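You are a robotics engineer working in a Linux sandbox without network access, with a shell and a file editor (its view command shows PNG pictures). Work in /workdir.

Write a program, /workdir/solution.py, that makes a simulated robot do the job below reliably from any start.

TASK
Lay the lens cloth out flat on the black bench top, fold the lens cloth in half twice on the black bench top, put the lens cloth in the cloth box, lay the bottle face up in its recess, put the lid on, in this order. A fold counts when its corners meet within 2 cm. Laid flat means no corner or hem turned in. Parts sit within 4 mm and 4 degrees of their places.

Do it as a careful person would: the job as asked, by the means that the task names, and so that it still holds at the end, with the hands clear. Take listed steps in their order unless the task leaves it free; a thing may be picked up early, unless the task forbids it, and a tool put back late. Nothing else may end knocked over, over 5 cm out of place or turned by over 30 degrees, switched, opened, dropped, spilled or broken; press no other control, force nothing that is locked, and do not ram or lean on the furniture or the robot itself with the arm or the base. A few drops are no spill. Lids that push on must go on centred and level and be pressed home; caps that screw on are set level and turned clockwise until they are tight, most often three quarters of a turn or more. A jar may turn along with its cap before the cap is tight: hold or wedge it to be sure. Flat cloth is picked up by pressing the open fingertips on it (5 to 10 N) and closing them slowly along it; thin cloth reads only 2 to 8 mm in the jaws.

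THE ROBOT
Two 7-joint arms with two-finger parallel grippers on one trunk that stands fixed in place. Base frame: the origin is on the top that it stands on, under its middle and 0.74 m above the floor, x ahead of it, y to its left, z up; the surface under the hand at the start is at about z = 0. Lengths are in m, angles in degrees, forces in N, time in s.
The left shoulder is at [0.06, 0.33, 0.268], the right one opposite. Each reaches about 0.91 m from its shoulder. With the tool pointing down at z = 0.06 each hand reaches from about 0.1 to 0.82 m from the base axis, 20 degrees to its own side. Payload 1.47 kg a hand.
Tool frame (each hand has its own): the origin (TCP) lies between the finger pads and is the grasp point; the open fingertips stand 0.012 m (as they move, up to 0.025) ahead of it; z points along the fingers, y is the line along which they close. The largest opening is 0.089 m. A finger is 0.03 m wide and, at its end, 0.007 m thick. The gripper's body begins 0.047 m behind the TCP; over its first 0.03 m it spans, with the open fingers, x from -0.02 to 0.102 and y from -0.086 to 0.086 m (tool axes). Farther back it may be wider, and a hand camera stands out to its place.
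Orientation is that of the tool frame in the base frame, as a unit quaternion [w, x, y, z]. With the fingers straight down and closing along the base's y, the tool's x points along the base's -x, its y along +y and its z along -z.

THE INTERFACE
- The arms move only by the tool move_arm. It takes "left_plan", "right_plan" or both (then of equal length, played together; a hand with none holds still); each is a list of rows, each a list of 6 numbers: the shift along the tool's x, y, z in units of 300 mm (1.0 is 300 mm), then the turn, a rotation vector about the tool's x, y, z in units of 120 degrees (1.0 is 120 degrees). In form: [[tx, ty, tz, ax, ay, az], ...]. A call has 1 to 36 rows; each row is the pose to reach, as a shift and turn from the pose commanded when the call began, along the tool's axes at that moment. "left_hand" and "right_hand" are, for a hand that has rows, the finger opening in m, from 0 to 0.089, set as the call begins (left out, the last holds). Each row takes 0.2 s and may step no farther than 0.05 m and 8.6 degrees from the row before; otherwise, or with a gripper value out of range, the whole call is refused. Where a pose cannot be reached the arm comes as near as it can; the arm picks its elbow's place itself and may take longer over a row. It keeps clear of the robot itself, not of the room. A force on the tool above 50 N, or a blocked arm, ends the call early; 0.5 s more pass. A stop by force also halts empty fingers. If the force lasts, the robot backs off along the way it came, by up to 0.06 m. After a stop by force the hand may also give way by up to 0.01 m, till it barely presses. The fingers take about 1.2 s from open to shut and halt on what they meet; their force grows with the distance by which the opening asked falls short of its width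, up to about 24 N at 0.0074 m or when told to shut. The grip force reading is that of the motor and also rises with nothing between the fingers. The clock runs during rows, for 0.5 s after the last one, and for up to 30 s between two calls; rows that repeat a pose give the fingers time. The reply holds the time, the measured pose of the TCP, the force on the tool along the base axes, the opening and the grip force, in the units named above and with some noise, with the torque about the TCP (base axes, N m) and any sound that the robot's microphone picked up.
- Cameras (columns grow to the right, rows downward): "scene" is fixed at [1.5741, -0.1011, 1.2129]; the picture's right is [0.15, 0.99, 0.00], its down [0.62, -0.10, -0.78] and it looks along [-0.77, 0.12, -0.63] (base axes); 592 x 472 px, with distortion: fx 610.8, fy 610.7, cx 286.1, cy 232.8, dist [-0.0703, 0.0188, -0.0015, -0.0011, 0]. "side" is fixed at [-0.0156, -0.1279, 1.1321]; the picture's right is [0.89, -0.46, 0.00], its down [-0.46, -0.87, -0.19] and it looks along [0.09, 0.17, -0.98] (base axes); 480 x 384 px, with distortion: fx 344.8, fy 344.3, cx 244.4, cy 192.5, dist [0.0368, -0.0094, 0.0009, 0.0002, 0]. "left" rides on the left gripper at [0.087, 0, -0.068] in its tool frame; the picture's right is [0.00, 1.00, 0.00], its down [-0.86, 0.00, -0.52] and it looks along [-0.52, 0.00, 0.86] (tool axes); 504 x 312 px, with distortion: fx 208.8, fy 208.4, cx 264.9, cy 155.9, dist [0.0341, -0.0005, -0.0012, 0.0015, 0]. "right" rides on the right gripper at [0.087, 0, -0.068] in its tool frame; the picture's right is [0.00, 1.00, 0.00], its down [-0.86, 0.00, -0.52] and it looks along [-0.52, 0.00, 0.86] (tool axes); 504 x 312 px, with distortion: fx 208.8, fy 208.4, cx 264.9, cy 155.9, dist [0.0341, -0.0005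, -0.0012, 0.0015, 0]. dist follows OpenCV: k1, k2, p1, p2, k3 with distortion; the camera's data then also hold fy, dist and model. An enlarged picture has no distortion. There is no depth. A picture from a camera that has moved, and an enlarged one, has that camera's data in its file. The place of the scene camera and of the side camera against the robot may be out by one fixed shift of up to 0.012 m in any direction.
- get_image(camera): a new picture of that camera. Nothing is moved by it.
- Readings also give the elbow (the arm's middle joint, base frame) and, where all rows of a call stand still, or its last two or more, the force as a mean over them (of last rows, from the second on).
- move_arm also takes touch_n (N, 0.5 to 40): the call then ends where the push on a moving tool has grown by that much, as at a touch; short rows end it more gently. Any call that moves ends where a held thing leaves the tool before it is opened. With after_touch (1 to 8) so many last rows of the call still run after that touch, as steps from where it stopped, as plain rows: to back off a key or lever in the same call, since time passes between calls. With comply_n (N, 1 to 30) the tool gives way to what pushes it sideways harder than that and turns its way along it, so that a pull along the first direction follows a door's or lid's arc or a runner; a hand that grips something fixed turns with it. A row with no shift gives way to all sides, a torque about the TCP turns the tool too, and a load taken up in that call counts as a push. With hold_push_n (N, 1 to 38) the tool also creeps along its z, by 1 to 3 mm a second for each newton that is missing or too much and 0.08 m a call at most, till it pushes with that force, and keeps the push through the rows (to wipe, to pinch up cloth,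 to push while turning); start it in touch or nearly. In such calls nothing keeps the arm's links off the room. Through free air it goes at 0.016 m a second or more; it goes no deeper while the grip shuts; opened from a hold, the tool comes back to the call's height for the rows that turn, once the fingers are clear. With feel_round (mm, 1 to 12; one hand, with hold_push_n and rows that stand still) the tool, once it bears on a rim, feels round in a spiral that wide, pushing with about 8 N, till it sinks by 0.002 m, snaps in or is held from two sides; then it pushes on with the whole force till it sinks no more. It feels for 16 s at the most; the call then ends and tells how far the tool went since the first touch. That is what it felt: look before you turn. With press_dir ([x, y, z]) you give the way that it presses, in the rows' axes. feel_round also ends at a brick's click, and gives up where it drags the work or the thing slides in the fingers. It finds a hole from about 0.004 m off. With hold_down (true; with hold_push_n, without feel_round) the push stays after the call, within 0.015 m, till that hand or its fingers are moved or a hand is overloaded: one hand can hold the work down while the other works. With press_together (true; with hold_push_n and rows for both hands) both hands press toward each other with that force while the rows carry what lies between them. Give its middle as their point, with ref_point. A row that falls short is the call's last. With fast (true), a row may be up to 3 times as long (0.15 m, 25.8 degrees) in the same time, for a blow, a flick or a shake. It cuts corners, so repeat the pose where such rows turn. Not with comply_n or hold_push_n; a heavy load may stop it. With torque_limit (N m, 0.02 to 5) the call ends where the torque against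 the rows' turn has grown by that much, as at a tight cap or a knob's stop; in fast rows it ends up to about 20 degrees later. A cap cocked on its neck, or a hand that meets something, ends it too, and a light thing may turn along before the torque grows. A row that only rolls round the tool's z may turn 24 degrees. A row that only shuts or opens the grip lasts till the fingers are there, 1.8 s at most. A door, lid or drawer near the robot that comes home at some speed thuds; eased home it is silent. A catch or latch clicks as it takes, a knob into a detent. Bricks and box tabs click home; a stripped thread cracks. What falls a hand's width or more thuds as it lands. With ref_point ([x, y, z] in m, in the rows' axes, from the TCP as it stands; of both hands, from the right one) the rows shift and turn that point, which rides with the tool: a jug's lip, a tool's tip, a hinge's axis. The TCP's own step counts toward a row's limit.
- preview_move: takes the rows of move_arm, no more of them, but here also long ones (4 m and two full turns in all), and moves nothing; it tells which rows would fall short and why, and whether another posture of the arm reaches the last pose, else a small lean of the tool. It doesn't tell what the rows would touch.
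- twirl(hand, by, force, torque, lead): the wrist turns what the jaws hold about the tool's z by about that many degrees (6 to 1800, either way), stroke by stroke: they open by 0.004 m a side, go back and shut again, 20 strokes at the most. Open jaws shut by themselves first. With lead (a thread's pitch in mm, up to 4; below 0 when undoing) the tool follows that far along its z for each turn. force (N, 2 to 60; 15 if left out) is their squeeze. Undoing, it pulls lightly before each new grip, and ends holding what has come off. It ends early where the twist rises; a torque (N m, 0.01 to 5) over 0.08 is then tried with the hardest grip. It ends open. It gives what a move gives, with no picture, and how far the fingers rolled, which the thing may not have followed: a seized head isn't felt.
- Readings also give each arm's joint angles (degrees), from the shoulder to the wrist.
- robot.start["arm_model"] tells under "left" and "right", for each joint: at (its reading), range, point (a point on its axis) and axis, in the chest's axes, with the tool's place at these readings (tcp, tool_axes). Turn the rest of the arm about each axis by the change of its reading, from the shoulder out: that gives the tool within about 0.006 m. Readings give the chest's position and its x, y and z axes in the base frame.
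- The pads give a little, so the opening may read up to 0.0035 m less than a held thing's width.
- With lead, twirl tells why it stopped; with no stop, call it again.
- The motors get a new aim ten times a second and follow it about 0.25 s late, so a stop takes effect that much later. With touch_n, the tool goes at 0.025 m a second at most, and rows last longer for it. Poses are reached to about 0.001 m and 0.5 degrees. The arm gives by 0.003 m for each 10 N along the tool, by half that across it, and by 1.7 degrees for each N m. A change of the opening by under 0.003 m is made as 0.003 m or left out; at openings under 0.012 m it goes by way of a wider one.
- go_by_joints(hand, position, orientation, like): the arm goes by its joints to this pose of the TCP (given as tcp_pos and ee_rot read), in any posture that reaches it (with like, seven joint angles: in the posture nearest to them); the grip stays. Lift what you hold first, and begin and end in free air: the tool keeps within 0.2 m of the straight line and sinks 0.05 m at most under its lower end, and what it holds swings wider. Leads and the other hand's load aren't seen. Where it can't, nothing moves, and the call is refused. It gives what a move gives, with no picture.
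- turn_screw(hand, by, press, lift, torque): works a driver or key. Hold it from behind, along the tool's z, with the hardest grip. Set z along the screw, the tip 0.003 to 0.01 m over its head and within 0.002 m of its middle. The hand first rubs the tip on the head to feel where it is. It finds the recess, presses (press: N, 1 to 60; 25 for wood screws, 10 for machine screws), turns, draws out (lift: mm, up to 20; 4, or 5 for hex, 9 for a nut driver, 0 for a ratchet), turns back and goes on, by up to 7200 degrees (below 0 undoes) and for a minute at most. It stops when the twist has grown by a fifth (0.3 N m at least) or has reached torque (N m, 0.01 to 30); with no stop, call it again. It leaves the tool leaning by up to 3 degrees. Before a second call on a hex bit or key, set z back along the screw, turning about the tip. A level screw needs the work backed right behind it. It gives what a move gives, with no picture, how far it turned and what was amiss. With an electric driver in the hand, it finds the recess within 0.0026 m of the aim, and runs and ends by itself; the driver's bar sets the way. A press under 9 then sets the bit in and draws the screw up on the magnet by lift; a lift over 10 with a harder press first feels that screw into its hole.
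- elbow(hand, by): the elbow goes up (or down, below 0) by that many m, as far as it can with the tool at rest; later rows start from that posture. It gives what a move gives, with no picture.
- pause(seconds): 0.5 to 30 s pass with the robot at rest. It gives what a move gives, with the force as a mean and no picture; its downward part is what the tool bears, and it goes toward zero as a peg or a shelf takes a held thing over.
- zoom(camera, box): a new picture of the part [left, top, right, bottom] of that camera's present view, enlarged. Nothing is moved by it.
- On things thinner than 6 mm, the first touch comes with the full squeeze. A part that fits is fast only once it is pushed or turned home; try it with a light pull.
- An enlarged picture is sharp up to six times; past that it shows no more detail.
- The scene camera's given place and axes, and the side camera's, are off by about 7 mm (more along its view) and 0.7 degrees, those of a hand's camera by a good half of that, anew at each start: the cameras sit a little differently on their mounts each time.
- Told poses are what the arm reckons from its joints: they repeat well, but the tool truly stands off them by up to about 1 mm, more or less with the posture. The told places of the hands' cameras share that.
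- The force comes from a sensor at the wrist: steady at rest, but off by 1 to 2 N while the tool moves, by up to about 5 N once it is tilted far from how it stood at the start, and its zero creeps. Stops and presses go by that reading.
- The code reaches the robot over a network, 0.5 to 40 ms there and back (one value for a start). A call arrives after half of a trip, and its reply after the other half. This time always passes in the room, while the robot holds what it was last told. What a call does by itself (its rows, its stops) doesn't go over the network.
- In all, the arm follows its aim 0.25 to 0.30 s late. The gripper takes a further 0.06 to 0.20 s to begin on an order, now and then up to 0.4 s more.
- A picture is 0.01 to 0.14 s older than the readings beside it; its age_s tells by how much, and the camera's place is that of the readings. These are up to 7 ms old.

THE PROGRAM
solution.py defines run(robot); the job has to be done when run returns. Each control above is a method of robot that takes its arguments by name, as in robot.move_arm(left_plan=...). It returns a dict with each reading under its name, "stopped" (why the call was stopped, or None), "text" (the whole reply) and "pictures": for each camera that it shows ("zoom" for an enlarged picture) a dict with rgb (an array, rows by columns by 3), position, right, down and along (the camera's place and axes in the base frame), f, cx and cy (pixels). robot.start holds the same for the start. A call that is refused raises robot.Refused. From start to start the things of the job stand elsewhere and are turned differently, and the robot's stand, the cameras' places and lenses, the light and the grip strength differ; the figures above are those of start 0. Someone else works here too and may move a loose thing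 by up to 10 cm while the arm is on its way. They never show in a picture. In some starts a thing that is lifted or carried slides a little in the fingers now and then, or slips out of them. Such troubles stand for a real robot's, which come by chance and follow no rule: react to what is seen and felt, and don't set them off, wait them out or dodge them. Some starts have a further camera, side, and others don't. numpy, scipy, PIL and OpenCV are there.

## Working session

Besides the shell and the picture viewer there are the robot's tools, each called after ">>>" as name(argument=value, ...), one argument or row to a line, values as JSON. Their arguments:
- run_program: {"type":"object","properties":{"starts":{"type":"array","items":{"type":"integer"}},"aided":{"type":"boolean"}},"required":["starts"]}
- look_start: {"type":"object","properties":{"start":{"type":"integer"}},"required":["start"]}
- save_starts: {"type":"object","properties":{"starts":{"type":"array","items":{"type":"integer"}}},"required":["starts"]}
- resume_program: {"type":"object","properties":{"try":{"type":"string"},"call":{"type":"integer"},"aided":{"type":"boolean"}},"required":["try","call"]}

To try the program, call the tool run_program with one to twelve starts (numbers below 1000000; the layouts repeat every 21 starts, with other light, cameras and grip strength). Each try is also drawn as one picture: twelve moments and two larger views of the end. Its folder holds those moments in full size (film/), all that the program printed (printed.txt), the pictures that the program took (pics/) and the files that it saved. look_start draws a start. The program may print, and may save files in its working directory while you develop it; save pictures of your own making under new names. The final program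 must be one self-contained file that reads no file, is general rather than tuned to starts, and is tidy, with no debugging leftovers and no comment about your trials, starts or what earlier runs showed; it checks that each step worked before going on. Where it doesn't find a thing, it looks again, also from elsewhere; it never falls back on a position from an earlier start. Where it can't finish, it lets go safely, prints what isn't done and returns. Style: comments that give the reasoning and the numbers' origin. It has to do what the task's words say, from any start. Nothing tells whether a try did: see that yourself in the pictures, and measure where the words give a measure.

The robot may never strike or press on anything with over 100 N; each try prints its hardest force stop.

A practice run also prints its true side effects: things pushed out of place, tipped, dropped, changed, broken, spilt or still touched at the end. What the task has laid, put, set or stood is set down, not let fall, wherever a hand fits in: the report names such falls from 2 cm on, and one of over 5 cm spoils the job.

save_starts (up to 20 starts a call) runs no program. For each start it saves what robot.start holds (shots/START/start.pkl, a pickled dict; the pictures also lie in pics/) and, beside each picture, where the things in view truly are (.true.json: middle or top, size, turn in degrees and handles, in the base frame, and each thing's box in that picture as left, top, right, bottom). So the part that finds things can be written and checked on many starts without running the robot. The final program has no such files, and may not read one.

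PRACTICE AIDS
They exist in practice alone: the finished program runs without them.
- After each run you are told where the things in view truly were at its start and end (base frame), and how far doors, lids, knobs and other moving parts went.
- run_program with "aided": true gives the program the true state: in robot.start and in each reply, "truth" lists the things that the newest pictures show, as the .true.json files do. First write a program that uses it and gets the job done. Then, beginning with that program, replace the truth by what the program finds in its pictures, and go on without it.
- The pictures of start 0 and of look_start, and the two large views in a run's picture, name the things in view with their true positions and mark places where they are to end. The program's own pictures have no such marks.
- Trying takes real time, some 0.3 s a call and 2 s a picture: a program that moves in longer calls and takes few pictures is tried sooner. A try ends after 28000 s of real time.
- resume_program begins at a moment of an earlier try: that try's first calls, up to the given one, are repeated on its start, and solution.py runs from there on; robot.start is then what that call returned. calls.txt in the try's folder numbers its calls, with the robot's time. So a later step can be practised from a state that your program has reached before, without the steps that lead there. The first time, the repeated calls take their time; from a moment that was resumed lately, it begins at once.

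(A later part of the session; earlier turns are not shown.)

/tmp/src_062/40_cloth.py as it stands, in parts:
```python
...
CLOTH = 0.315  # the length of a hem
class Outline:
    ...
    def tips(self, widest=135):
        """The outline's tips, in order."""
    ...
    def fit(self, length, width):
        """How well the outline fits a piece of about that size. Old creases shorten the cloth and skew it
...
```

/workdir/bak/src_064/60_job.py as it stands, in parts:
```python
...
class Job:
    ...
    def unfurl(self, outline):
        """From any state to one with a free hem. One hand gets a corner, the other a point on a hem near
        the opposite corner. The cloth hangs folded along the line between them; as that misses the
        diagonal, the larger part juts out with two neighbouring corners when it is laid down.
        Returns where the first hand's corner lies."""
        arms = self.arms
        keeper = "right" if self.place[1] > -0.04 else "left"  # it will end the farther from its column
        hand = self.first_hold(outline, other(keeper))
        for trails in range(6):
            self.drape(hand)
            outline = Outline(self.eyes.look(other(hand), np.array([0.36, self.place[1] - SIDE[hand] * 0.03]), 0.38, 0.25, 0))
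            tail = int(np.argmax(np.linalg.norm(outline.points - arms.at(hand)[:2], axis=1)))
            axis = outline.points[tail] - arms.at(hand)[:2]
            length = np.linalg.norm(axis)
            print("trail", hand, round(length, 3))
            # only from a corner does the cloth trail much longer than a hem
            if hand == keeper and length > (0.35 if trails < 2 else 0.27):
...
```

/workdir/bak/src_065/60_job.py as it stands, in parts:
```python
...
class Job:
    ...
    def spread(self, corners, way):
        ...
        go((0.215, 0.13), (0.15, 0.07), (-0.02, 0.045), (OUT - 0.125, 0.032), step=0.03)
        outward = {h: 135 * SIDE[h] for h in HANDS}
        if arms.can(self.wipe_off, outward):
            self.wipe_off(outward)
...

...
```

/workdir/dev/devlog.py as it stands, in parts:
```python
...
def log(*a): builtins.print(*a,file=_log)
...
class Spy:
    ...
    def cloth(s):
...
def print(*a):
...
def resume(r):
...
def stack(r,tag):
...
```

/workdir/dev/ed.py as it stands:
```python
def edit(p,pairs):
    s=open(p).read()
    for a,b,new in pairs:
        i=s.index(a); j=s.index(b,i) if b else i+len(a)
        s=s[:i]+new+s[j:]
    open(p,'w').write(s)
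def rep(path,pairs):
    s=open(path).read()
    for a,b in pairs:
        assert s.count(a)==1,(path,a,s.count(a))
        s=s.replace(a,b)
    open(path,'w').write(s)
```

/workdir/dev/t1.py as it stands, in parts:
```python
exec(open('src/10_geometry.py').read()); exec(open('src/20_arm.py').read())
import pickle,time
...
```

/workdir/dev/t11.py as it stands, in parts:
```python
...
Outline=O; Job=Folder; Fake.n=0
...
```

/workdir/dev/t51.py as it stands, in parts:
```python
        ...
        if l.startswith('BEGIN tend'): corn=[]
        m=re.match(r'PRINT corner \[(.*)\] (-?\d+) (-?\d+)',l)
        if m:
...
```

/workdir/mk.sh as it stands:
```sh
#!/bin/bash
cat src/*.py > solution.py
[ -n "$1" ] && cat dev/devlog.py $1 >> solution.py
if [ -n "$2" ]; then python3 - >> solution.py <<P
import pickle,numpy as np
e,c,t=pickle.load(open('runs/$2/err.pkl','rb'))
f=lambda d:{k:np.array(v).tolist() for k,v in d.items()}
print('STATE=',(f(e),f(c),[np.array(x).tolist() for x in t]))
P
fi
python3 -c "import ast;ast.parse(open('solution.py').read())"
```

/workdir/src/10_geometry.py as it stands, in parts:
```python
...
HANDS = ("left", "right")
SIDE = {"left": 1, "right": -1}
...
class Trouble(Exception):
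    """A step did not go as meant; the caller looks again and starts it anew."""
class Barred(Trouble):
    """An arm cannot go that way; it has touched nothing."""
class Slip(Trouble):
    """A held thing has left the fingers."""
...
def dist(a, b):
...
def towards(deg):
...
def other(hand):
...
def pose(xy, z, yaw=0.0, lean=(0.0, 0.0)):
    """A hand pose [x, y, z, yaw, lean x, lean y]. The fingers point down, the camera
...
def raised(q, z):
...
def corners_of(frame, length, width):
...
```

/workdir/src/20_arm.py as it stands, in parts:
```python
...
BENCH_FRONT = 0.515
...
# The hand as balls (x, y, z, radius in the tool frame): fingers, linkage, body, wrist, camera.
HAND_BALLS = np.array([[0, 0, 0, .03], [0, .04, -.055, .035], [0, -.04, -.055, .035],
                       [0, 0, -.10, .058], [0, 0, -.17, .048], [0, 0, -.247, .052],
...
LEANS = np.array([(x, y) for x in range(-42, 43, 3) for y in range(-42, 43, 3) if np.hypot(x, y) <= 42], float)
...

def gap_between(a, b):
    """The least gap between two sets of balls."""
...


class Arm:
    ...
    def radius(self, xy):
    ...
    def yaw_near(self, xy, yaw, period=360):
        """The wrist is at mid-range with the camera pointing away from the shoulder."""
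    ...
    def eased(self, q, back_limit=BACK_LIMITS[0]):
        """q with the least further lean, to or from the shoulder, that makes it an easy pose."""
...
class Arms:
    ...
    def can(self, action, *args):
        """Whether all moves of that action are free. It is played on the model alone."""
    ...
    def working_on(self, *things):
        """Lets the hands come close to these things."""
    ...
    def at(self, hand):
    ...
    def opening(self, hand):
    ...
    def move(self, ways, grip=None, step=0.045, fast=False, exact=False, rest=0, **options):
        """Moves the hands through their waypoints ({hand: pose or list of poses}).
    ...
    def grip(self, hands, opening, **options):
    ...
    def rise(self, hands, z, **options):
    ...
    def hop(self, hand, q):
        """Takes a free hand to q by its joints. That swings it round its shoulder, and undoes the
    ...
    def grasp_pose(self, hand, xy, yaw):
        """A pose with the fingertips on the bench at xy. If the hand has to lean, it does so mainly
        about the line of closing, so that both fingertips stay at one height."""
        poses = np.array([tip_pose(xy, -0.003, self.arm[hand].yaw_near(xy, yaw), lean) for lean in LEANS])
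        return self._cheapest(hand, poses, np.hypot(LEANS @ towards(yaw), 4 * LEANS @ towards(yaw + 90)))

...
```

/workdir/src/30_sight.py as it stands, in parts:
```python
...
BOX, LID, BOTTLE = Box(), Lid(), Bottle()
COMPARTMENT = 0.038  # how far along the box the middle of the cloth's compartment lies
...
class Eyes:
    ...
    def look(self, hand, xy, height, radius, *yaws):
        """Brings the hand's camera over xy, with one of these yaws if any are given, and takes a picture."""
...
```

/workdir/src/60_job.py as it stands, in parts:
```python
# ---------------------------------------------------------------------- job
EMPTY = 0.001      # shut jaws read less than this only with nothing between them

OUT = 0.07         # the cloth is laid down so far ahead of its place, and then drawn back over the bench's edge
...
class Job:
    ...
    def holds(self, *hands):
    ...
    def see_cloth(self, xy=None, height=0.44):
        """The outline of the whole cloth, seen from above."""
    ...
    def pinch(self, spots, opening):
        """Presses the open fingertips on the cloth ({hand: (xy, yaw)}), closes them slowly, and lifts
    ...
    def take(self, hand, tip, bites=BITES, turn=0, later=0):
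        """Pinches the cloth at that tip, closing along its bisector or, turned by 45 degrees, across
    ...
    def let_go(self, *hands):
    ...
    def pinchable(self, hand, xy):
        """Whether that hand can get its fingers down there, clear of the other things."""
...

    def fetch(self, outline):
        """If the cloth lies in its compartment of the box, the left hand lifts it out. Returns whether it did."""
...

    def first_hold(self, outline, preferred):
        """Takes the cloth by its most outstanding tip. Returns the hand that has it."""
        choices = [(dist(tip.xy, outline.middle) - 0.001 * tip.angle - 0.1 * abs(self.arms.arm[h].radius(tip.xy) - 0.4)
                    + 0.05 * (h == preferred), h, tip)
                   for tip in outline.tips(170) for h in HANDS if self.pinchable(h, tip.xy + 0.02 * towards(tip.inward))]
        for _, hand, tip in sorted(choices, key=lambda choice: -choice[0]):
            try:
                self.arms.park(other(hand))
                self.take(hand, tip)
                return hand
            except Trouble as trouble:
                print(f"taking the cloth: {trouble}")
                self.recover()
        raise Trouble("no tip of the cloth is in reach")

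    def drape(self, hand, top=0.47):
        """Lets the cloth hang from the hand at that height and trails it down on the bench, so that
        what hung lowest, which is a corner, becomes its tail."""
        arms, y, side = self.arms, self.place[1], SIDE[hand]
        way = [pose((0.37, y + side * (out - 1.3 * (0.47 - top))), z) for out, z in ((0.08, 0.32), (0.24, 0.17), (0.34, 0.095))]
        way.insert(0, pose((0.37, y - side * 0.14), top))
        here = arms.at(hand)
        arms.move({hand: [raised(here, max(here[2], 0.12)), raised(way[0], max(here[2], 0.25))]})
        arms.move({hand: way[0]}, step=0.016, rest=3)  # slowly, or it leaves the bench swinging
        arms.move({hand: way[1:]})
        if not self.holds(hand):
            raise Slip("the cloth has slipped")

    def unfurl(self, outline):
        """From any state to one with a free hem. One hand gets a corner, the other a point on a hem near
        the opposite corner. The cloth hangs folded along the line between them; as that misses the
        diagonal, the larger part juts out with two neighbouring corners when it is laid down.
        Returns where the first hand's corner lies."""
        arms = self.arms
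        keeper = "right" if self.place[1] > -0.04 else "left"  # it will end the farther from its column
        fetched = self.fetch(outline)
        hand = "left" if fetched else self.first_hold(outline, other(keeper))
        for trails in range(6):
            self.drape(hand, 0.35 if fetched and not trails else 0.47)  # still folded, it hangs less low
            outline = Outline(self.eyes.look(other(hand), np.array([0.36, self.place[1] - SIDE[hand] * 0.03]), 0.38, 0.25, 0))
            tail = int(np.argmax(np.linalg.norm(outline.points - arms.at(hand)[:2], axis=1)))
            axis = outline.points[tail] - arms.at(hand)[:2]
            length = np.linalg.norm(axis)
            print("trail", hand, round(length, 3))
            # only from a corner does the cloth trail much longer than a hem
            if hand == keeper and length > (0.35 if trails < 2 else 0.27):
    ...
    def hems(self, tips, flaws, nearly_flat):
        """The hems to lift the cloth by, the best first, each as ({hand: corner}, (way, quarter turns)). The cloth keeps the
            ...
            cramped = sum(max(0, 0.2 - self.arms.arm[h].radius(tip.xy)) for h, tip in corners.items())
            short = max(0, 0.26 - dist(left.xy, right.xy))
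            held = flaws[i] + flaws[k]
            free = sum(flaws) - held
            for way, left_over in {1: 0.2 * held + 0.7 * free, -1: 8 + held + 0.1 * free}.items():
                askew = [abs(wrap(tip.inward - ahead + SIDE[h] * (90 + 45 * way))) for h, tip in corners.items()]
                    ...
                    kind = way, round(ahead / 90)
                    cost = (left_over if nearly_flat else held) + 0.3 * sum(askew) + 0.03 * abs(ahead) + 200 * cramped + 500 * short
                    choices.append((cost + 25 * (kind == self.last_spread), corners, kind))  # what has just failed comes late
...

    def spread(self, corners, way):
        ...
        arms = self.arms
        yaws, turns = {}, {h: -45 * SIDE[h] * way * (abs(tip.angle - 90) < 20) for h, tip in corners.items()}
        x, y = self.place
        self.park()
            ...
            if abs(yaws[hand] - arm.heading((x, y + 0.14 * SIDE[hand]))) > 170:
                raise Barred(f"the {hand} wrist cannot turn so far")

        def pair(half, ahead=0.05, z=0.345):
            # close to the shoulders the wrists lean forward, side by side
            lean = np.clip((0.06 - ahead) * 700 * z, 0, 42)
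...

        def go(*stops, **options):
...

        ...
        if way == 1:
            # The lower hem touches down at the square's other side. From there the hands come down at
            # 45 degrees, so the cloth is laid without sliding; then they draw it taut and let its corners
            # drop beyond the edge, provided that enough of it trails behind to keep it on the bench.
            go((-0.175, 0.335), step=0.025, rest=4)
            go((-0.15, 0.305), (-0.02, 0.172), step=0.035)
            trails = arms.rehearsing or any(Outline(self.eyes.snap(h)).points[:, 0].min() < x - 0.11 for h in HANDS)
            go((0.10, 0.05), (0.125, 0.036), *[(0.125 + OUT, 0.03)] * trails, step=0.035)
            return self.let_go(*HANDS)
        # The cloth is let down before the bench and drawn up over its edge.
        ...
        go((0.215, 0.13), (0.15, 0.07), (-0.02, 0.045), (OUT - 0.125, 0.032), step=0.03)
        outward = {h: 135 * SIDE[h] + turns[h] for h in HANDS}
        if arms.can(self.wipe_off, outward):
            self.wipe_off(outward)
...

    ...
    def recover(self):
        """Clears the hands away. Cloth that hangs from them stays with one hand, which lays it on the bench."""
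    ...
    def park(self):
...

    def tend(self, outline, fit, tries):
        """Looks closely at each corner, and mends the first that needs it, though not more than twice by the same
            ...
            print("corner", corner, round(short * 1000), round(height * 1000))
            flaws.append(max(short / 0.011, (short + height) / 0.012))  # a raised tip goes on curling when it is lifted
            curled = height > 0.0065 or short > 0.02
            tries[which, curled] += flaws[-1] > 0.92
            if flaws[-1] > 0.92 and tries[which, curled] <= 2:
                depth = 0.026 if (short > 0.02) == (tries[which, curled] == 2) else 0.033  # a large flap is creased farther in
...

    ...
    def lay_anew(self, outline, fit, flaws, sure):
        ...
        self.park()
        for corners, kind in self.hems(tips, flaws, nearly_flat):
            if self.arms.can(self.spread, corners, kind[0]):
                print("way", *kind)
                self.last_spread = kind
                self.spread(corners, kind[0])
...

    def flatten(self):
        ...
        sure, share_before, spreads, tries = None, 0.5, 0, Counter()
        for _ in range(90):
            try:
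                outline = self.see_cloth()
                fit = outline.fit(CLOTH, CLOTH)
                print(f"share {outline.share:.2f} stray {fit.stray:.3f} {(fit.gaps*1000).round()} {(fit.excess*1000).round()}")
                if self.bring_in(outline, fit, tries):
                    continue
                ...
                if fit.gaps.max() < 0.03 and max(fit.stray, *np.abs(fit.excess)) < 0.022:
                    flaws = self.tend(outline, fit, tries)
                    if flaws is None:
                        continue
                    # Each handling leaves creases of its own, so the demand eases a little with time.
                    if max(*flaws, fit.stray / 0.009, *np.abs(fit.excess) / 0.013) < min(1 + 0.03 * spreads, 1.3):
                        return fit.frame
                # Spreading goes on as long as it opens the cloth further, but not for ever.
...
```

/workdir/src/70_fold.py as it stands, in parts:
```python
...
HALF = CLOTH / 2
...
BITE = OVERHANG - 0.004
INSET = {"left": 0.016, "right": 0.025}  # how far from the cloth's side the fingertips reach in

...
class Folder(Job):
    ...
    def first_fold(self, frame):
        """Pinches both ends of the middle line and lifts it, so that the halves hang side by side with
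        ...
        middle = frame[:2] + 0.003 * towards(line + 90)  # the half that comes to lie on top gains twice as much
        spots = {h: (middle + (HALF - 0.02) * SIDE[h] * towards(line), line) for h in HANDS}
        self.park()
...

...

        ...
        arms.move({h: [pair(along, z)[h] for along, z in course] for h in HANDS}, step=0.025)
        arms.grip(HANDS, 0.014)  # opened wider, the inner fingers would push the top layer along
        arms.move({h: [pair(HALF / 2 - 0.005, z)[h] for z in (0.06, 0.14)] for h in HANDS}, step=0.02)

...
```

View /tmp/a.png

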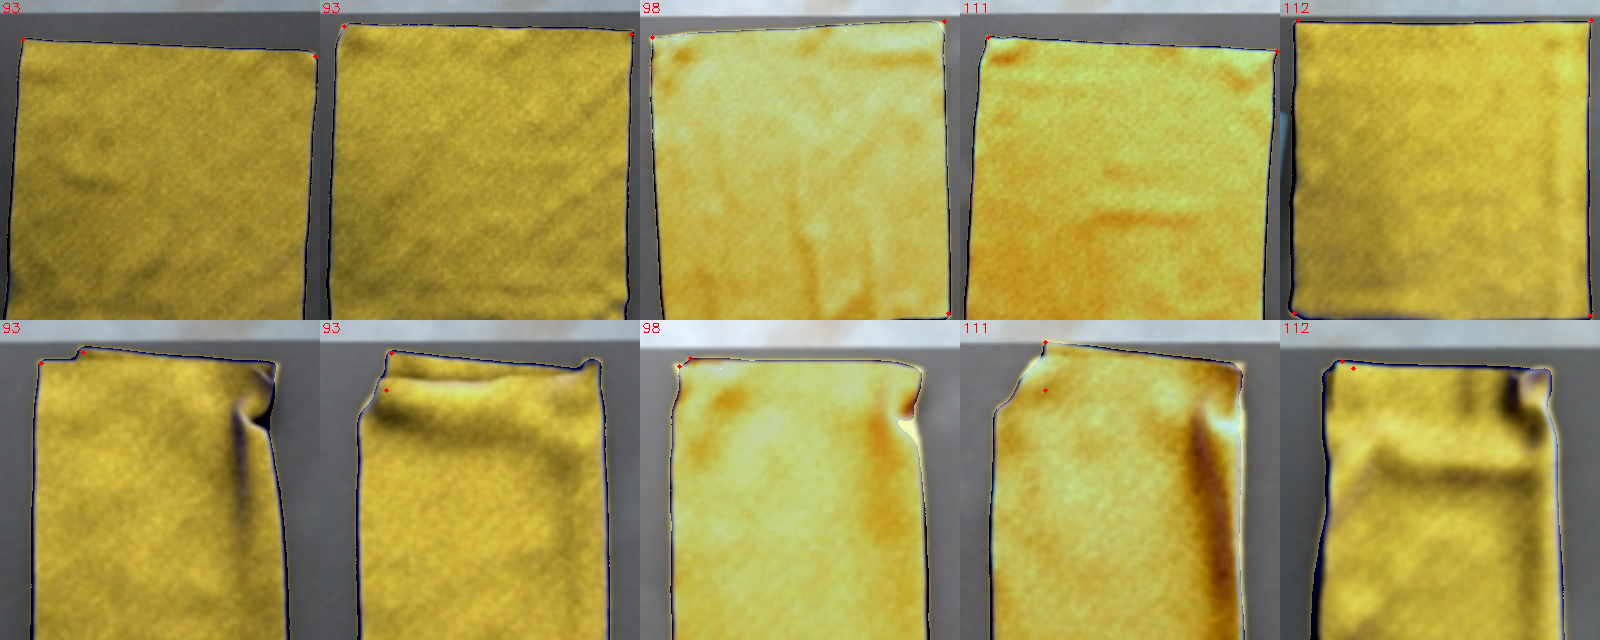

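```bash
cd /workdir && cat > dev/t61.py <<'E'
import re,glob,numpy as np,ast
rows=[]
for d in sorted(glob.glob('runs/06[0-7]_start*')):
    L=open(d+'/log.txt').read().split('\n'); last=None; flat=None; cs=[]
    for i,l in enumerate(L):
        m=re.match(r'   cloth (\[\[.*\]\])',l)
        if m: last=np.array(ast.literal_eval(m.group(1)))*1000
        m=re.match(r'PRINT corner \[(.*?)\] (-?\d+) (-?\d+)',l)
        if m: cs.append((np.array(m.group(1).split(),float)*1000,int(m.group(2)),int(m.group(3))))
        if l.startswith('BEGIN first_fold'): flat=last; C=cs[-4:]
        if l.startswith('PRINT TRUE miss') and flat is not None:
            mid=flat.mean(0); nm=[('F' if p[0]>mid[0] else 'N')+('L' if p[1]>mid[1] else 'R') for p in flat]
            for a in (1,3):
                b=nm.index(nm[a][0]+('L' if nm[a][1]=='R' else 'R'))
                rd=min(C,key=lambda c:np.linalg.norm(c[0]-flat[a,:2]))[1:] if len(C)==4 else None
                dv=last[a]-last[b]; sx=1 if nm[a][0]=='N' else -1
                rows.append((nm[a][1],flat[a,2],d[5:],nm[a],rd,'in x %3.0f y %3.0f z %3.0f'%(dv[0]*sx,-dv[1],last[a,2]),round(np.linalg.norm(dv))))
            flat=None
for r in sorted(rows,key=lambda r:(r[0],-r[1])):
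    if r[1]>=6 or r[-1]>15: print(*r)
E
python3 dev/t61.py; grep "PRINT corner\|BEGIN\|PRINT way" runs/067_start110/log.txt | cut -c1-60 | tr '\n' ';' | sed 's/PRINT corner//g; s/BEGIN//g' | cut -c1-3000; cat dev/f4.py
```

```text
L 19.0 060_start45 NL None in x  13 y   5 z  21 20
L 18.0 060_start52 FL None in x   7 y  -1 z  18 14
L 17.0 060_start52 FL None in x  11 y  -1 z  20 21
L 12.0 060_start48 NL None in x   7 y  -7 z  17 17
L 12.0 062_start61 FL (9, 10) in x  11 y -14 z  16 21
L 12.0 065_start89 NL (9, 7) in x  10 y   2 z  16 18
L 11.0 063_start68 FL (5, 5) in x   7 y  -3 z  17 12
L 11.0 065_start81 FL (13, 3) in x  18 y  11 z  13 24
L 10.0 062_start65 NL (7, 8) in x   7 y  -4 z  14 15
L 10.0 063_start76 FL (6, 5) in x   5 y   1 z  11 9
L 10.0 066_start100 FL (3, 6) in x   3 y  -6 z   9 7
L 9.0 062_start60 NL (7, 9) in x   7 y  -7 z  10 13
L 9.0 065_start84 NL (7, 4) in x   8 y  -5 z  11 11
L 7.0 062_start55 FL (5, 2) in x   7 y  -6 z   9 9
L 7.0 065_start88 FL (5, 4) in x   4 y  -0 z  10 4
L 7.0 066_start98 FL (6, 3) in x   5 y  -7 z  12 12
L 7.0 066_start99 FL (7, 4) in x   8 y   2 z   6 8
L 7.0 067_start102 FL (7, 3) in x   9 y  -3 z   8 10
L 7.0 067_start107 FL (3, 4) in x   3 y -34 z   6 34
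L 6.0 062_start62 FL (7, 2) in x   6 y  -2 z   9 6
L 6.0 062_start63 FL (6, 5) in x   3 y  -4 z  10 9
L 6.0 062_start64 FL (5, 3) in x   5 y  -4 z   9 10
L 6.0 063_start67 FL (2, 2) in x   6 y  19 z   5 20
L 6.0 063_start75 FL (2, 1) in x  12 y -10 z   6 16
L 6.0 067_start103 NL (9, 2) in x   2 y  -1 z   6 5
L 6.0 067_start112 FL (1, 8) in x  -4 y  -7 z  13 14
L 2.0 067_start111 FL (5, 1) in x  30 y  -0 z   1 30
L 1.0 062_start54 FL (7, 0) in x   3 y -21 z   8 22
L 1.0 063_start75 FL (9, 1) in x  -9 y  33 z   1 34
L 1.0 066_start93 FL (1, 0) in x   7 y -26 z   1 28
L 1.0 066_start93 FL (5, 0) in x  23 y  -3 z   3 23
R 20.0 060_start45 FR None in x  19 y  23 z   1 30
R 18.0 060_start51 NR None in x  15 y  20 z   1 27
R 17.0 060_start52 NR None in x   7 y   4 z   1 10
R 15.0 060_start52 NR None in x   9 y  11 z   1 16
R 15.0 062_start58 NR (8, 9) in x   1 y   7 z   1 10
R 12.0 066_start93 NR (12, 5) in x  19 y  16 z   1 25
R 12.0 067_start107 NR (5, 2) in x  -1 y  35 z   1 35
R 11.0 060_start48 FR None in x   4 y   4 z   1 7
R 10.0 065_start85 FR (11, 12) in x  22 y  11 z   1 25
R 9.0 060_start50 FR None in x  12 y  14 z  10 21
R 8.0 066_start98 NR (6, 4) in x   2 y  -1 z   1 17
R 7.0 065_start82 NR (9, 3) in x  15 y  20 z   1 27
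R 7.0 065_start88 NR (7, 3) in x   5 y   2 z   1 7
R 7.0 066_start93 NR (4, 2) in x  18 y -18 z   5 28
R 6.0 063_start75 NR (4, 0) in x  -3 y  14 z   4 16
R 6.0 063_start76 NR (6, 4) in x  -1 y  -3 z   6 15
R 6.0 067_start112 NR (3, 2) in x -13 y   3 z   1 13
R 4.0 062_start62 NR (4, 3) in x   5 y  -1 z   1 17
R 1.0 063_start66 FR (7, 0) in x  13 y  21 z   8 25
R 1.0 063_start71 FR (9, 0) in x   5 y  15 z  14 16
R 1.0 065_start81 NR (11, 0) in x   1 y  12 z  13 17
R 1.0 065_start89 FR (5, 0) in x  14 y  22 z   5 26
 unfurl 66;PRINT way 1 0; spread 177; draw 239; draw 250; tend 261; [0.486 0.153] -8 3; [0.176 0.144] 6 0; [ 0.193 -0.171] 5 0; [ 0.512 -0.142] 16 8; knead 269; draw 280; draw 290; tend 300; [0.476 0.158] 1 3; [0.161 0.136] 1 0; [ 0.182 -0.179] 6 2; [ 0.499 -0.151] 16 14; knead 308; tend 319; [0.481 0.156] 2 4; [0.17  0.128] 1 0; [ 0.192 -0.187] 5 1; [ 0.507 -0.158] 10 11;PRINT way 1 -1; spread 328; draw 369; tend 378; [ 0.184 -0.155] 1 0; [ 0.502 -0.159] 5 0; [0.504 0.156] 15 11; knead 384; draw 395; tend 406; [ 0.176 -0.146] 2 0; [ 0.495 -0.155] 5 1; [0.502 0.162] 20 15; knead 412; tend 423; [0.194 0.177] 2 2; [ 0.186 -0.138] 1 0; [ 0.501 -0.149] 6 0; [0.511 0.17 ] 11 10;PRINT way 1 0; spread 432; draw 474; tend 483; [0.502 0.157] 12 13; knead 485; tend 496; [0.195 0.168] 1 1; [ 0.193 -0.147] 1 0; [ 0.509 -0.152] 6 1; [0.511 0.167] 18 6; tease 504; draw 513; tend 524; [ 0.174 -0.152] 1 0; [ 0.493 -0.158] 5 0; [0.498 0.16 ] 8 8; knead 530; tend 541; [0.189 0.172] 2 2; [ 0.183 -0.142] 1 0; [ 0.499 -0.151] 5 0; [0.506 0.167] 9 10;PRINT way 1 1; spread 550; draw 593; tend 604; [ 0.184 -0.157] 5 0; [ 0.505 -0.16 ] 9 9; knead 608; draw 619; tend 629; [ 0.176 -0.159] 5 0; [ 0.496 -0.163] 15 8; knead 633; tend 644; [0.504 0.147] 4 2; [0.189 0.148] 2 0; [ 0.186 -0.168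] 5 0; [ 0.504 -0.169] 13 4; tease 652; tend 661; [0.189 0.148] 1 0; [ 0.186 -0.167] 4 0; [ 0.507 -0.172] 10 7; [0.504 0.147] 3 2;PRINT way 1 0; spread 670; draw 711; tend 722; [0.503 0.161] 5 5; [0.185 0.157] 2 0; [ 0.187 -0.159] 5 0; [ 0.507 -0.153] 9 9; knead 730; draw 741; tend 751; [0.497 0.159] 5 4; [0.178 0.153] 2 0; [ 0.184 -0.164] 6 0; [ 0.503 -0.157] 7 8; knead 759; tend 770; [0.503 0.155] 6 3; [0.187 0.144] 1 0; [ 0.193 -0.172] 6 0; [ 0.51  -0.163] 10 6; tease 778; tend 787; [0.186 0.144] 2 0; [ 0.193 -0.171] 6 0; [ 0.513 -0.164] 8 8; [0.502 0.155] 6 4;PRINT way 1 -1; spread 796; draw 838; tend 847; [ 0.186 -0.156] 0 0; [ 0.503 -0.157] 5 1; [0.505 0.157] 13 13; knead 853; draw 864;
def main(r):
    J=resume(r); A=J.arms; E=J.eyes
    def look(xy,l,w,tag):
        A.park('left'); o=J.see_cloth('right',np.array(xy),0.36 if w<0.3 else 0.44); f,s,g=o.fit(l,w); print(f,round(s,3),g); stack(r,tag); return f
    f=look((0.39,0),CLOTH,HALF,'f1')
    J.second_fold(f)
    f=look((0.42,0),HALF,HALF,'f2')
    J.push_out(f)
    f=look((0.45,0),HALF,HALF,'push')
    J.stow(f)
    B=J.things[BOX]; E.look('left',B[:2]+[COMPARTMENT,0],0.3,0.13,0); stack(r,'box')
```

```bash
cd /workdir && mkdir -p bak/src_067 && cp src/*.py bak/src_067/ && cat > /tmp/e.py <<'E'
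exec(open('dev/ed.py').read())
rep('src/20_arm.py',[("[0, .04, -.055, .035], [0, -.04, -.055, .035]","[0, .04, -.063, .035], [0, -.04, -.063, .035]")])
edit('src/60_job.py',[
("    def fetch(self, outline):","    def first_hold(",'''    def fetch(self, outline, hand, thing, alongs, acrosses):
        """If the cloth lies on that thing, the hand lifts it off at one of these places. Returns whether it did."""
        arms, frame = self.arms, self.things[thing]
        spots = [frame[:2] + along * towards(frame[2]) + across * towards(frame[2] + 90) for along, across in product(alongs, acrosses)]
        depths = [cv2.pointPolygonTest(outline.points.astype(np.float32), tuple(spot), True) for spot in spots]

        def lift(spot):
            yaw = arms.arm[hand].yaw_near(spot, frame[2], 180)
            arms.park(other(hand))
            arms.hop(hand, arms.arm[hand].eased(pose(spot, 0.14, yaw)))
            with arms.working_on(thing):
                if not self.pinch({hand: (spot, yaw)}, 0.04):
                    self.let_go(hand)
                    raise Slip("the cloth could not be pinched")
                arms.rise([hand], 0.38, step=0.02)

        for i in np.argsort(-np.minimum(depths, 0.03), kind="stable"):
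            if depths[i] > 0.01 and arms.can(lift, spots[i]):
                lift(spots[i])
                return True
        return False

'''),
("    def first_hold(","    def drape(",'''    def first_hold(self, outline, preferred):
        """Takes the cloth by its most outstanding tip, or from the box or the lid. Returns the hand that has it."""
        if self.fetch(outline, "left", BOX, COMPARTMENT + np.array([0, -0.05, 0.05]), (0, -0.05, 0.05)):
            return "left"
        choices = [(dist(tip.xy, outline.middle) - 0.001 * tip.angle - 0.1 * abs(self.arms.arm[h].radius(tip.xy) - 0.4)
                    + 0.05 * (h == preferred), h, tip)
                   for tip in outline.tips(170) for h in HANDS if self.pinchable(h, tip.xy + 0.02 * towards(tip.inward))]
        for _, hand, tip in sorted(choices, key=lambda choice: -choice[0]):
            try:
                self.arms.park(other(hand))
                self.take(hand, tip)
                return hand
            except Trouble as trouble:
                print(f"taking the cloth: {trouble}")
                self.recover()
        if self.fetch(outline, "right", LID, (0.06, -0.06, 0.11, -0.11), (0, 0.04, -0.04, 0.075, -0.075)):  # clear of its knob
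            return "right"
        raise Trouble("no tip of the cloth is in reach")

'''),
("    def drape(","    def unfurl(",'''    def drape(self, hand, top=0.47):
        """Lets the cloth hang from the hand at that height and trails it down on the bench, so that
        what hung lowest, which is a corner, becomes its tail."""
        arms, y, side = self.arms, self.place[1], SIDE[hand]
        way = [pose((0.37, y + side * (out - 1.3 * (0.47 - top))), z) for out, z in ((0.08, 0.32), (0.24, 0.17), (0.34, 0.095)) if z < top - 0.1]
        way.insert(0, pose((0.37, y - side * 0.14), top))
        here = arms.at(hand)
        arms.move({hand: [raised(here, max(here[2], 0.12)), raised(way[0], max(here[2], 0.25))]})
        arms.move({hand: way[0]}, step=0.016, rest=3)  # slowly, or it leaves the bench swinging
        arms.move({hand: way[1:]})
        if not self.holds(hand):
            raise Slip("the cloth has slipped")

    def trail(self, hand):
        """Drapes the cloth. Returns its outline, the index of its tail in that, and the line from the hand to the tail."""
        for top in (0.47, 0.33):
            self.drape(hand, top)
            outline = Outline(self.eyes.look(other(hand), np.array([0.36, self.place[1] - SIDE[hand] * 0.03]), 0.38, 0.25, 0))
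            tail = int(np.argmax(np.linalg.norm(outline.points - self.arms.at(hand)[:2], axis=1)))
            axis = outline.points[tail] - self.arms.at(hand)[:2]
            print("trail", hand, round(np.linalg.norm(axis), 3))
            if np.linalg.norm(axis) > 0.23:  # a shorter bundle has come down beside the cloth's place
                break
            self.arms.park(other(hand))
        return outline, tail, axis

'''),
("        fetched = self.fetch(outline)","            # only from a corner does",'''        hand = self.first_hold(outline, other(keeper))
        for trails in range(6):
            outline, tail, axis = self.trail(hand)
            length = np.linalg.norm(axis)
'''),
])
rep('src/60_job.py',[
("            short = max(0, 0.26 - dist(left.xy, right.xy))\n","            short = max(0, (0.305 if nearly_flat else 0.26) - dist(left.xy, right.xy))  # it may end in a fold, not in a corner\n"),
("{1: 0.2 * held + 0.7 * free, -1: 8 + held + 0.1 * free}","{1: 0.2 * held + 0.3 * flaws[k] + 0.7 * free, -1: 25 + held + 0.1 * free}"),
("200 * cramped + 500 * short","200 * cramped + (1000 if nearly_flat else 500) * short"),
("        yaws, turns = {}, {h: -45 * SIDE[h] * way * (abs(tip.angle - 90) < 20) for h, tip in corners.items()}\n",
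 "        # A hem that is pinched along itself hangs doubled, and only falls open beyond the bench's edge.\n"
 "        yaws, turns = {}, {h: -45 * SIDE[h] * (way == 1 and abs(tip.angle - 90) < 20) for h, tip in corners.items()}\n"),
("""                raise Barred(f"the {hand} wrist cannot turn so far")
""","""                raise Barred(f"the {hand} wrist cannot turn so far")
            if arms.rehearsing and awkwardness(arms.at(hand)[4:], arms.at(hand)[3]) > 27:
                raise Barred("a hand that leans so far would miss the cloth")
"""),
("""            # The lower hem touches down at the square's other side. From there the hands come down at
            # 45 degrees, so the cloth is laid without sliding; then they draw it taut and let its corners
            # drop beyond the edge, provided that enough of it trails behind to keep it on the bench.
            go((-0.175, 0.335), step=0.025, rest=4)
            go((-0.15, 0.305), (-0.02, 0.172), step=0.035)
""","""            # The lower hem touches down on a shallow slope, as long as the arms allow, so that the bench
            # strokes its corners outwards. From there the hands come down at 45 degrees, so the cloth is laid
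            # without sliding; then they draw it taut and let its corners drop beyond the edge, provided that
            # enough of it trails behind to keep it on the bench.
            back = next((back for back in (-0.215, -0.195) if arms.can(go, (back, 0.335), (back + 0.01, 0.31))), -0.175)
            go((back, 0.335), step=0.025, rest=4)
            go((back + 0.01, 0.31), (-0.075, 0.272), step=0.02)
            go((0.025, 0.172), step=0.035)
"""),
("            go((0.10, 0.05), (0.125, 0.036), *[(0.125 + OUT, 0.03)] * trails, step=0.035)\n",
 "            go(*([(0.15, 0.047), (0.125 + OUT, 0.03)] if trails else [(0.125, 0.036)]), step=0.035)\n"),
("points[:, 0].min() < x - 0.11 for h in HANDS)","points[:, 0].min() < x - 0.07 for h in HANDS)"),
("        outward = {h: 135 * SIDE[h] + turns[h] for h in HANDS}\n","        outward = {h: 135 * SIDE[h] for h in HANDS}\n"),
("    def tend(self, outline, fit, tries):","    def tend(self, outline, fit, tries, ease):"),
("""            flaws.append(max(short / 0.011, (short + height) / 0.012))  # a raised tip goes on curling when it is lifted
""","""            # A raised tip goes on curling when it is lifted. On the right it will come to lie underneath and turn in.
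            flaws.append(max(short / 0.011, (short + height) / (0.015 if which[1] else 0.012)) / ease)
"""),
("""                    flaws = self.tend(outline, fit, tries)
                    if flaws is None:
                        continue
                    # Each handling leaves creases of its own, so the demand eases a little with time.
                    if max(*flaws, fit.stray / 0.009, *np.abs(fit.excess) / 0.013) < min(1 + 0.03 * spreads, 1.3):
""","""                    ease = min(1 + 0.04 * spreads, 1.35)  # each handling leaves creases of its own
                    flaws = self.tend(outline, fit, tries, ease)
                    if flaws is None:
                        continue
                    if max(flaws) < 1 and max(fit.stray / 0.009, *np.abs(fit.excess) / 0.013) < ease:
"""),
("            tries[which, curled] += flaws[-1] > 0.92\n            if flaws[-1] > 0.92 and","            tries[which, curled] += flaws[-1] > 0.85\n            if flaws[-1] > 0.85 and"),
("""        for corners, kind in self.hems(tips, flaws, nearly_flat):
            if self.arms.can""","""        for corners, kind in self.hems(tips, flaws, nearly_flat):
            if kind == (-1, 0) and outline.share < 0.65:
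                continue  # that is no hem, but the fold by which it was laid down
            if self.arms.can"""),
("""        for _ in range(90):
            try:
                outline = self.see_cloth()
""","""        for _ in range(90):
            if self.arms.now["time"] > PATIENCE:
                break
            try:
                outline = self.see_cloth()
"""),
("EMPTY = 0.001 ","PATIENCE = 2200    # seconds after which a cloth that is not yet flat is given up\nEMPTY = 0.001 "),
])
rep('src/20_arm.py',[
("np.hypot(LEANS @ towards(yaw), 4 * LEANS @ towards(yaw + 90)))","awkwardness(LEANS, yaw))"),
("def gap_between(",'''def awkwardness(lean, yaw):
    """How much a lean hinders a pinch. About the line of closing it matters little, since both
    fingertips stay at one height."""
    return np.hypot(lean @ towards(yaw), 4 * lean @ towards(yaw + 90))


def gap_between('''),
('''        """A pose with the fingertips on the bench at xy. If the hand has to lean, it does so mainly
        about the line of closing, so that both fingertips stay at one height."""''','''        """The least awkward pose with the fingertips on the bench at xy."""'''),
])
edit('src/70_fold.py',[
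("        spots = {h: (middle + (HALF - 0.02)","        arms.grip(HANDS, 0.014)",'''        spots = {h: (middle + (HALF - END[h]) * SIDE[h] * towards(line), line) for h in HANDS}
        self.park()
        for h in ("right", "left"):
            arms.hop(h, raised(arms.grasp_pose(h, *spots[h]), 0.12))
        if not self.pinch(spots, 0.04):
            raise Slip("the cloth could not be pinched")
        span = dist(arms.at("left")[:2], arms.at("right")[:2])

        def pair(along, z):
            return {h: pose((BENCH_FRONT - 0.012 - END["left"] - span * (h == "right"), self.lane - along), z) for h in HANDS}

        # The hems touch down on a shallow slope, as long as the box allows, so that the bench strokes them outwards.
        start = max(-0.16, self.lane + 0.045 - corners_of(self.things[BOX], *BOX.size[:2])[:, 1].min())
        arms.rise(HANDS, HALF + 0.04, step=0.02)
        arms.move(pair(start, HALF + 0.03), step=0.02, rest=3)
        course = [(start + 0.008, HALF + 0.013), (-0.075, HALF - 0.012), (0.02, 0.052), (HALF / 2 - 0.015, 0.034)]
        arms.move({h: [pair(along, z)[h] for along, z in course] for h in HANDS}, step=0.02)
''')])
rep('src/70_fold.py',[("INSET = {","END = {\"left\": 0.02, \"right\": 0.02}      # how far from the middle line's ends it is pinched\nINSET = {")])
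E
python3 /tmp/e.py && ./mk.sh && python3 dev/t11.py 2>&1 | tail -20 | cut -c1-200; python3 dev/t37.py | cut -c1-330; grep -n "#33[6-9]\|#34[0-4] " -A2 runs/067_start111/log.txt | grep -c . ; grep -n "PRINT share\|STATE" runs/067_start111/log.txt | sed -n 1,20p
```

```text
-0.17 bottle True
-0.17 lid True
-0.07 bottle True
-0.07 lid True
0.03 bottle True
0.03 lid True
0.08 bottle True
0.08 lid True
0.13 bottle True
0.13 lid True
0.18 bottle True
0.18 lid True
== -0.17
FL ok [ 0.06 -0.06] 0.21 [('l', 'ok', 'ok'), ('r', 'ok', 'ok')]
NL ok [-0.06 -0.06] 0.21 [('l', 'ok', 'the left arm h'), ('r', 'ok', 'the right arm ')]
NR ok [-0.15 -0.06] 0.21 [('l', 'the left hand ', 'the left hand '), ('r', 'a leaning hand', 'a leaning hand')]
FR ok [-0.06 -0.06] 0.21 [('l', 'a leaning hand', 'a leaning hand'), ('r', 'ok', 'ok')]
[(1, 0, 'ok'), (1, 90, 'ok'), (-1, -90, 'ok')]
== -0.07
FL ok [ 0.06 -0.06] 0.21 [('l', 'ok', 'ok'), ('r', 'ok', 'ok')]
NL ok [-0.06 -0.06] 0.21 [('l', 'ok', 'the left arm h'), ('r', 'ok', 'the right arm ')]
NR ok [-0.06 -0.04] 0.21 [('l', 'ok', 'ok'), ('r', 'ok', 'the right arm ')]
FR ok [-0.06 -0.06] 0.21 [('l', 'ok', 'ok'), ('r', 'ok', 'ok')]
[(1, 0, 'ok'), (1, 90, 'ok'), (1, -90, 'ok'), (-1, 0, 'ok'), (-1, -90, 'ok'), (-1, 90, 'ok')]
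== 0.03
FL ok [ 0.06 -0.06] 0.21 [('l', 'ok', 'ok'), ('r', 'ok', 'ok')]
NL ok [-0.06 -0.06] 0.21 [('l', 'ok', 'ok'), ('r', 'ok', 'ok')]
NR ok [-0.06  0.06] 0.21 [('l', 'ok', 'ok'), ('r', 'ok', 'ok')]
FR ok [-0.06 -0.06] 0.21 [('l', 'ok', 'ok'), ('r', 'ok', 'ok')]
[(1, 0, 'ok'), (1, 90, 'ok'), (1, -90, 'ok'), (-1, 0, 'ok'), (-1, -90, 'ok'), (-1, 90, 'ok')]
== 0.18
FL ok [ 0.06 -0.06] 0.21 [('l', 'ok', 'ok'), ('r', 'ok', 'ok')]
NL ok [-0.06 -0.06] 0.21 [('l', 'ok', 'ok'), ('r', 'ok', 'ok')]
NR ok [-0.06  0.06] 0.21 [('l', 'ok', 'ok'), ('r', 'ok', 'ok')]
FR ok [-0.06 -0.06] 0.21 [('l', 'ok', 'ok'), ('r', 'ok', 'ok')]
[(1, 0, 'ok'), (1, 90, 'ok'), (1, -90, 'ok'), (-1, 0, 'ok'), (-1, -90, 'ok'), (-1, 90, 'ok')]
25
125:STATE 62 0.19
126:PRINT share 0.18 stray 0.091 [313. 663.  22. 287.] [ 35. 469. 215. 182.]
379:STATE 176 0.56
380:PRINT share 0.57 stray 0.017 [ 1. 19. 43.  1.] [-189.   82.   36. -128.]
487:STATE 219 0.84
488:PRINT share 0.80 stray 0.017 [25.  3. 60. 55.] [ 1.  0. -3.  0.]
508:STATE 228 0.98
509:PRINT share 0.99 stray 0.018 [ 1. 27.  4.  9.] [ 4.  1.  2. -5.]
545:STATE 243 0.97
546:PRINT share 0.99 stray 0.021 [ 1. 31.  3.  9.] [ 0.  2. -0. -1.]
651:STATE 286 0.78
652:PRINT share 0.74 stray 0.007 [ 3. 10. 68. 90.] [ 1.  1. -5. -0.]
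672:STATE 295 0.99
673:PRINT share 1.01 stray 0.007 [11.  1.  6.  3.] [ 4. -3.  2. -2.]
695:STATE 305 0.99
696:PRINT share 1.00 stray 0.007 [11.  1.  7.  4.] [ 2. -3.  4. -1.]
723:STATE 316 1.0
724:PRINT share 1.01 stray 0.006 [7. 1. 7. 3.] [ 4. -2.  2.  1.]
804:STATE 345 0.5
820:STATE 349 0.5
```

```bash
cd /workdir && sed -n 320,330p runs/067_start111/calls.txt | cut -c1-120; grep -n "#32[3-6] " runs/067_start111/log.txt | cut -c1-100; cat > dev/f5.py <<'E'
def main(r):
    J=resume(r); A=J.arms
    END['left']=0.013
    f=J.see_cloth().fit(CLOTH,CLOTH).frame
    p=J.pinch
    def pinch(*a):
        x=p(*a); print('w',A.opening('left'),A.opening('right')); return x
    J.pinch=pinch
    J.first_fold(f)
    o=J.see_cloth(np.array([0.3425,J.lane]),0.42); fit=o.fit(CLOTH,HALF); print('fit',round(fit.stray,4),(fit.gaps*1000).round(),(fit.excess*1000).round()); stack(r,'f1')
E
./mk.sh dev/f5.py 067_start111
```

```text
320 529.9 s zoom
321 532.2 s go_by_joints
322 532.2 s zoom
323 536.0 s go_by_joints
324 536.0 s zoom
325 538.6 s go_by_joints
326 541.1 s go_by_joints
327 543.7 s go_by_joints
328 546.2 s move_arm
329 547.6 s move_arm
330 549.3 s move_arm
741:[#323 536s real 1302] go_by_joints {}
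743:[#324 536s real 1302] zoom {'camera': 'right', 'box': [184, 42, 345, 202]}
747:[#325 539s real 1305] go_by_joints {}
749:[#326 541s real 1307] go_by_joints {}
```

>>> resume_program(
  try="067_start111",
  call=323,
  aided=true,
)

```text
start 111: the program ran to its end; ended at 565 s after 16 calls; force stops 0; side effects: lens cloth is still touched; picture: runs/068_start111/film.png
truly, at the start (base frame, m): lens cloth middle [0.273, 0.23, 0.021], its own corners [[0.326, 0.176, 0.001], [0.271, 0.2, 0.001], [0.196, 0.344, 0.001], [0.317, 0.267, 0.006]], 19% lying open; black bench top top [0.165, 0.18, 0.0], turned 90.0 degrees; cloth box top [0.343, 0.53, 0.004], turned 90.0 degrees; cleaner bottle middle [0.152, -0.027, 0.014], turned -43.0 degrees; box lid middle [0.375, -0.14, 0.019], turned 179.0 degrees; cloth box middle [0.305, 0.53, 0.025], turned 90.0 degrees
truly, at the end (base frame, m): lens cloth middle [0.324, -0.002, 0.004], its own corners [[0.469, -0.159, 0.003], [0.162, -0.129, 0.001], [0.175, 0.149, 0.001], [0.489, 0.125, 0.001]], 90% lying open; black bench top top [0.165, 0.18, 0.0], turned 90.0 degrees; cloth box top [0.343, 0.53, 0.004], turned 90.0 degrees; cleaner bottle middle [0.098, -0.112, 0.014], turned -100.0 degrees; box lid middle [0.385, -0.345, 0.019], turned 90.0 degrees
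w 0.0 0.0026 | EXC Slip('the cloth could not be pinched')
```

```bash
cd /workdir && cut -c1-190 runs/068_start111/log.txt | head -70; ls runs/068_start111 runs/068_start111/film
```

```text
[#1 0s real 1] get_image {'camera': 'left'}
[#2 0s real 1] get_image {'camera': 'right'}
[#3 538s real 4] go_by_joints {}
     right [  0.317  -0.001   0.349  -0.232 -18.058   0.152] F [-0.4, 0.1, 0.0] w 0.0888 0.1 j [45, -20, 12, 120, -11, 69, 60]
[#4 538s real 5] zoom {'camera': 'right', 'box': [139, 0, 388, 247]}
   cloth [[0.475, -0.169, 0.005], [0.166, -0.154, 0.001], [0.176, 0.163, 0.001], [0.49, 0.138, 0.002]] 1.0 top 0.008
[#5 540s real 9] go_by_joints {}
     right [ 0.42  -0.45   0.259 -0.115 -0.115  0.   ] F [-0.3, 0.7, -0.5] w 0.0888 0.0 j [-15, -18, -2, 130, 0, 67, -17]
[#6 543s real 14] go_by_joints {}
     right [ 0.188  0.009  0.12  -2.521 -0.003 -0.115] F [-0.3, 0.4, -0.1] w 0.0888 0.0 j [60, -10, 9, 148, 2, 42, 69]
[#7 545s real 17] go_by_joints {}
     left [ 0.471 -0.006  0.12  -2.75   0.106 -0.346] F [-0.4, -0.6, 0.0] w 0.0396 0.2 j [38, 18, 0, 111, 0, 50, 37]
[#8 546s real 19] move_arm {'left_plan': 3, 'right_plan': 3, 'left_hand': 0.04, 'right_hand': 0.04}
     left [ 0.471 -0.005  0.04  -2.635 -0.219  0.463] F [-0.4, -0.6, -0.3] w 0.0396 0.1 j [38, 26, 1, 114, 0, 38, 36]
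     right [ 0.189  0.008  0.04  -2.75   0.117  0.112] F [-0.4, 0.6, -0.2] w 0.0403 0.1 j [58, 2, 10, 151, 0, 26, 72]
[#9 548s real 21] move_arm {'left_plan': 1, 'right_plan': 1, 'touch_n': 4}
     left [ 0.471 -0.006  0.026 -3.208  0.108 -0.232] F [-0.3, -0.6, 0.5] w 0.0396 0.1 j [38, 28, 0, 114, 0, 37, 36]
     right [ 0.189  0.008  0.026 -2.75   0.117  0.112] F [-0.1, 0.5, 1.2] w 0.0403 0.3 j [58, 5, 10, 151, -2, 23, 73]
   !! ["stopped in row 1 (left hand): the force on the tool changed by as much as was asked; the commanded pose now lies on the row's line, as far along as the tool got"]
[#10 550s real 24] move_arm {'left_plan': 3, 'right_plan': 3, 'hold_push_n': 8, 'left_hand': 0.04, 'right_hand': 0.04}
     left [ 0.471 -0.007  0.026 -3.208 -0.121 -0.226] F [-1.9, 0.6, 8.1] w 0.0399 1.1 j [38, 28, 0, 114, -1, 37, 36]
     right [ 0.19   0.01   0.026 -3.208  0.111 -0.118] F [-1.0, -0.4, 9.6] w 0.0393 1.3 j [58, 5, 10, 151, -2, 23, 73]
[#11 551s real 26] move_arm {'left_plan': 1, 'right_plan': 1, 'hold_push_n': 8, 'left_hand': 0.03, 'right_hand': 0.03}
     left [ 0.472 -0.007  0.027 -2.864 -0.229  0.006] F [-1.9, -0.1, 9.5] w 0.0297 1.7 j [38, 28, 0, 114, 0, 37, 37]
     right [ 0.189  0.01   0.026 -2.635 -0.005 -0.229] F [-0.2, -0.3, 8.6] w 0.03 1.5 j [58, 5, 10, 151, -2, 23, 73]
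[#12 552s real 28] move_arm {'left_plan': 1, 'right_plan': 1, 'hold_push_n': 8, 'left_hand': 0.014, 'right_hand': 0.014}
     left [ 0.471 -0.008  0.027 -2.979 -0.226  0.12 ] F [-1.2, -1.0, 7.8] w 0.0119 1.1 j [38, 28, 0, 114, 0, 36, 37]
     right [ 0.189  0.01   0.027 -2.75  -0.126 -0.455] F [0.4, 0.0, 6.8] w 0.0135 0.3 j [58, 5, 10, 151, -2, 23, 73]
[#13 557s real 38] move_arm {'left_plan': 1, 'right_plan': 1, 'hold_push_n': 8, 'left_hand': 0.0, 'right_hand': 0.0}
     left [ 0.471 -0.006  0.026 -2.864 -0.115  0.003] F [-1.5, 0.1, 7.4] w 0.0 17.4 j [38, 28, 0, 114, 0, 36, 36]
     right [ 0.19   0.01   0.026 -2.635  0.109 -0.232] F [0.4, 0.2, 6.6] w 0.0026 6.6 j [58, 5, 10, 151, -1, 23, 73]
[#14 559s real 41] move_arm {'right_plan': 1, 'right_hand': 0.009}
     right [ 0.19   0.01   0.027 -2.635  0.109 -0.232] F [0.2, 0.2, 1.0] w 0.0096 0.0 j [58, 5, 10, 151, -1, 23, 73]
[#15 565s real 49] move_arm {'right_plan': 1, 'right_hand': 0.0}
     right [ 0.19   0.01   0.027 -2.635  0.112 -0.117] F [0.0, 0.4, -0.1] w 0.0026 7.5 j [58, 5, 10, 151, -1, 23, 73]
[#16 566s real 51] move_arm {'left_plan': 1, 'right_plan': 1}
     left [ 0.469 -0.005  0.045 -2.979 -0.003 -0.115] F [-0.6, -0.6, -0.8] w 0.0 17.9 j [38, 26, 1, 114, 0, 39, 37]
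     right [ 0.189  0.008  0.045 -2.635  0.109 -0.232] F [-0.3, 0.3, -0.2] w 0.0026 7.4 j [58, 1, 10, 151, 0, 27, 71]
PRINT w 0.0 0.0026
Traceback (most recent call last):
  File "solution.py", line 2052, in run
    try: main(Spy(robot))
         ~~~~^^^^^^^^^^^^
  File "solution.py", line 2094, in main
    J.first_fold(f)
    ~~~~~~~~~~~~^^^
  File "solution.py", line 1838, in first_fold
    raise Slip("the cloth could not be pinched")
<run_path>.Slip: the cloth could not be pinched

runs/068_start111:
calls.txt
err.pkl
film
film.png
log.txt
pics
printed.txt
s004_right.pkl
s004_right.png
solution.py

runs/068_start111/film:
00_0s.png
01_27s.png
02_53s.png
03_84s.png
04_108s.png
05_141s.png
06_179s.png
07_228s.png
08_286s.png
09_377s.png
10_467s.png
11_565s.png
```

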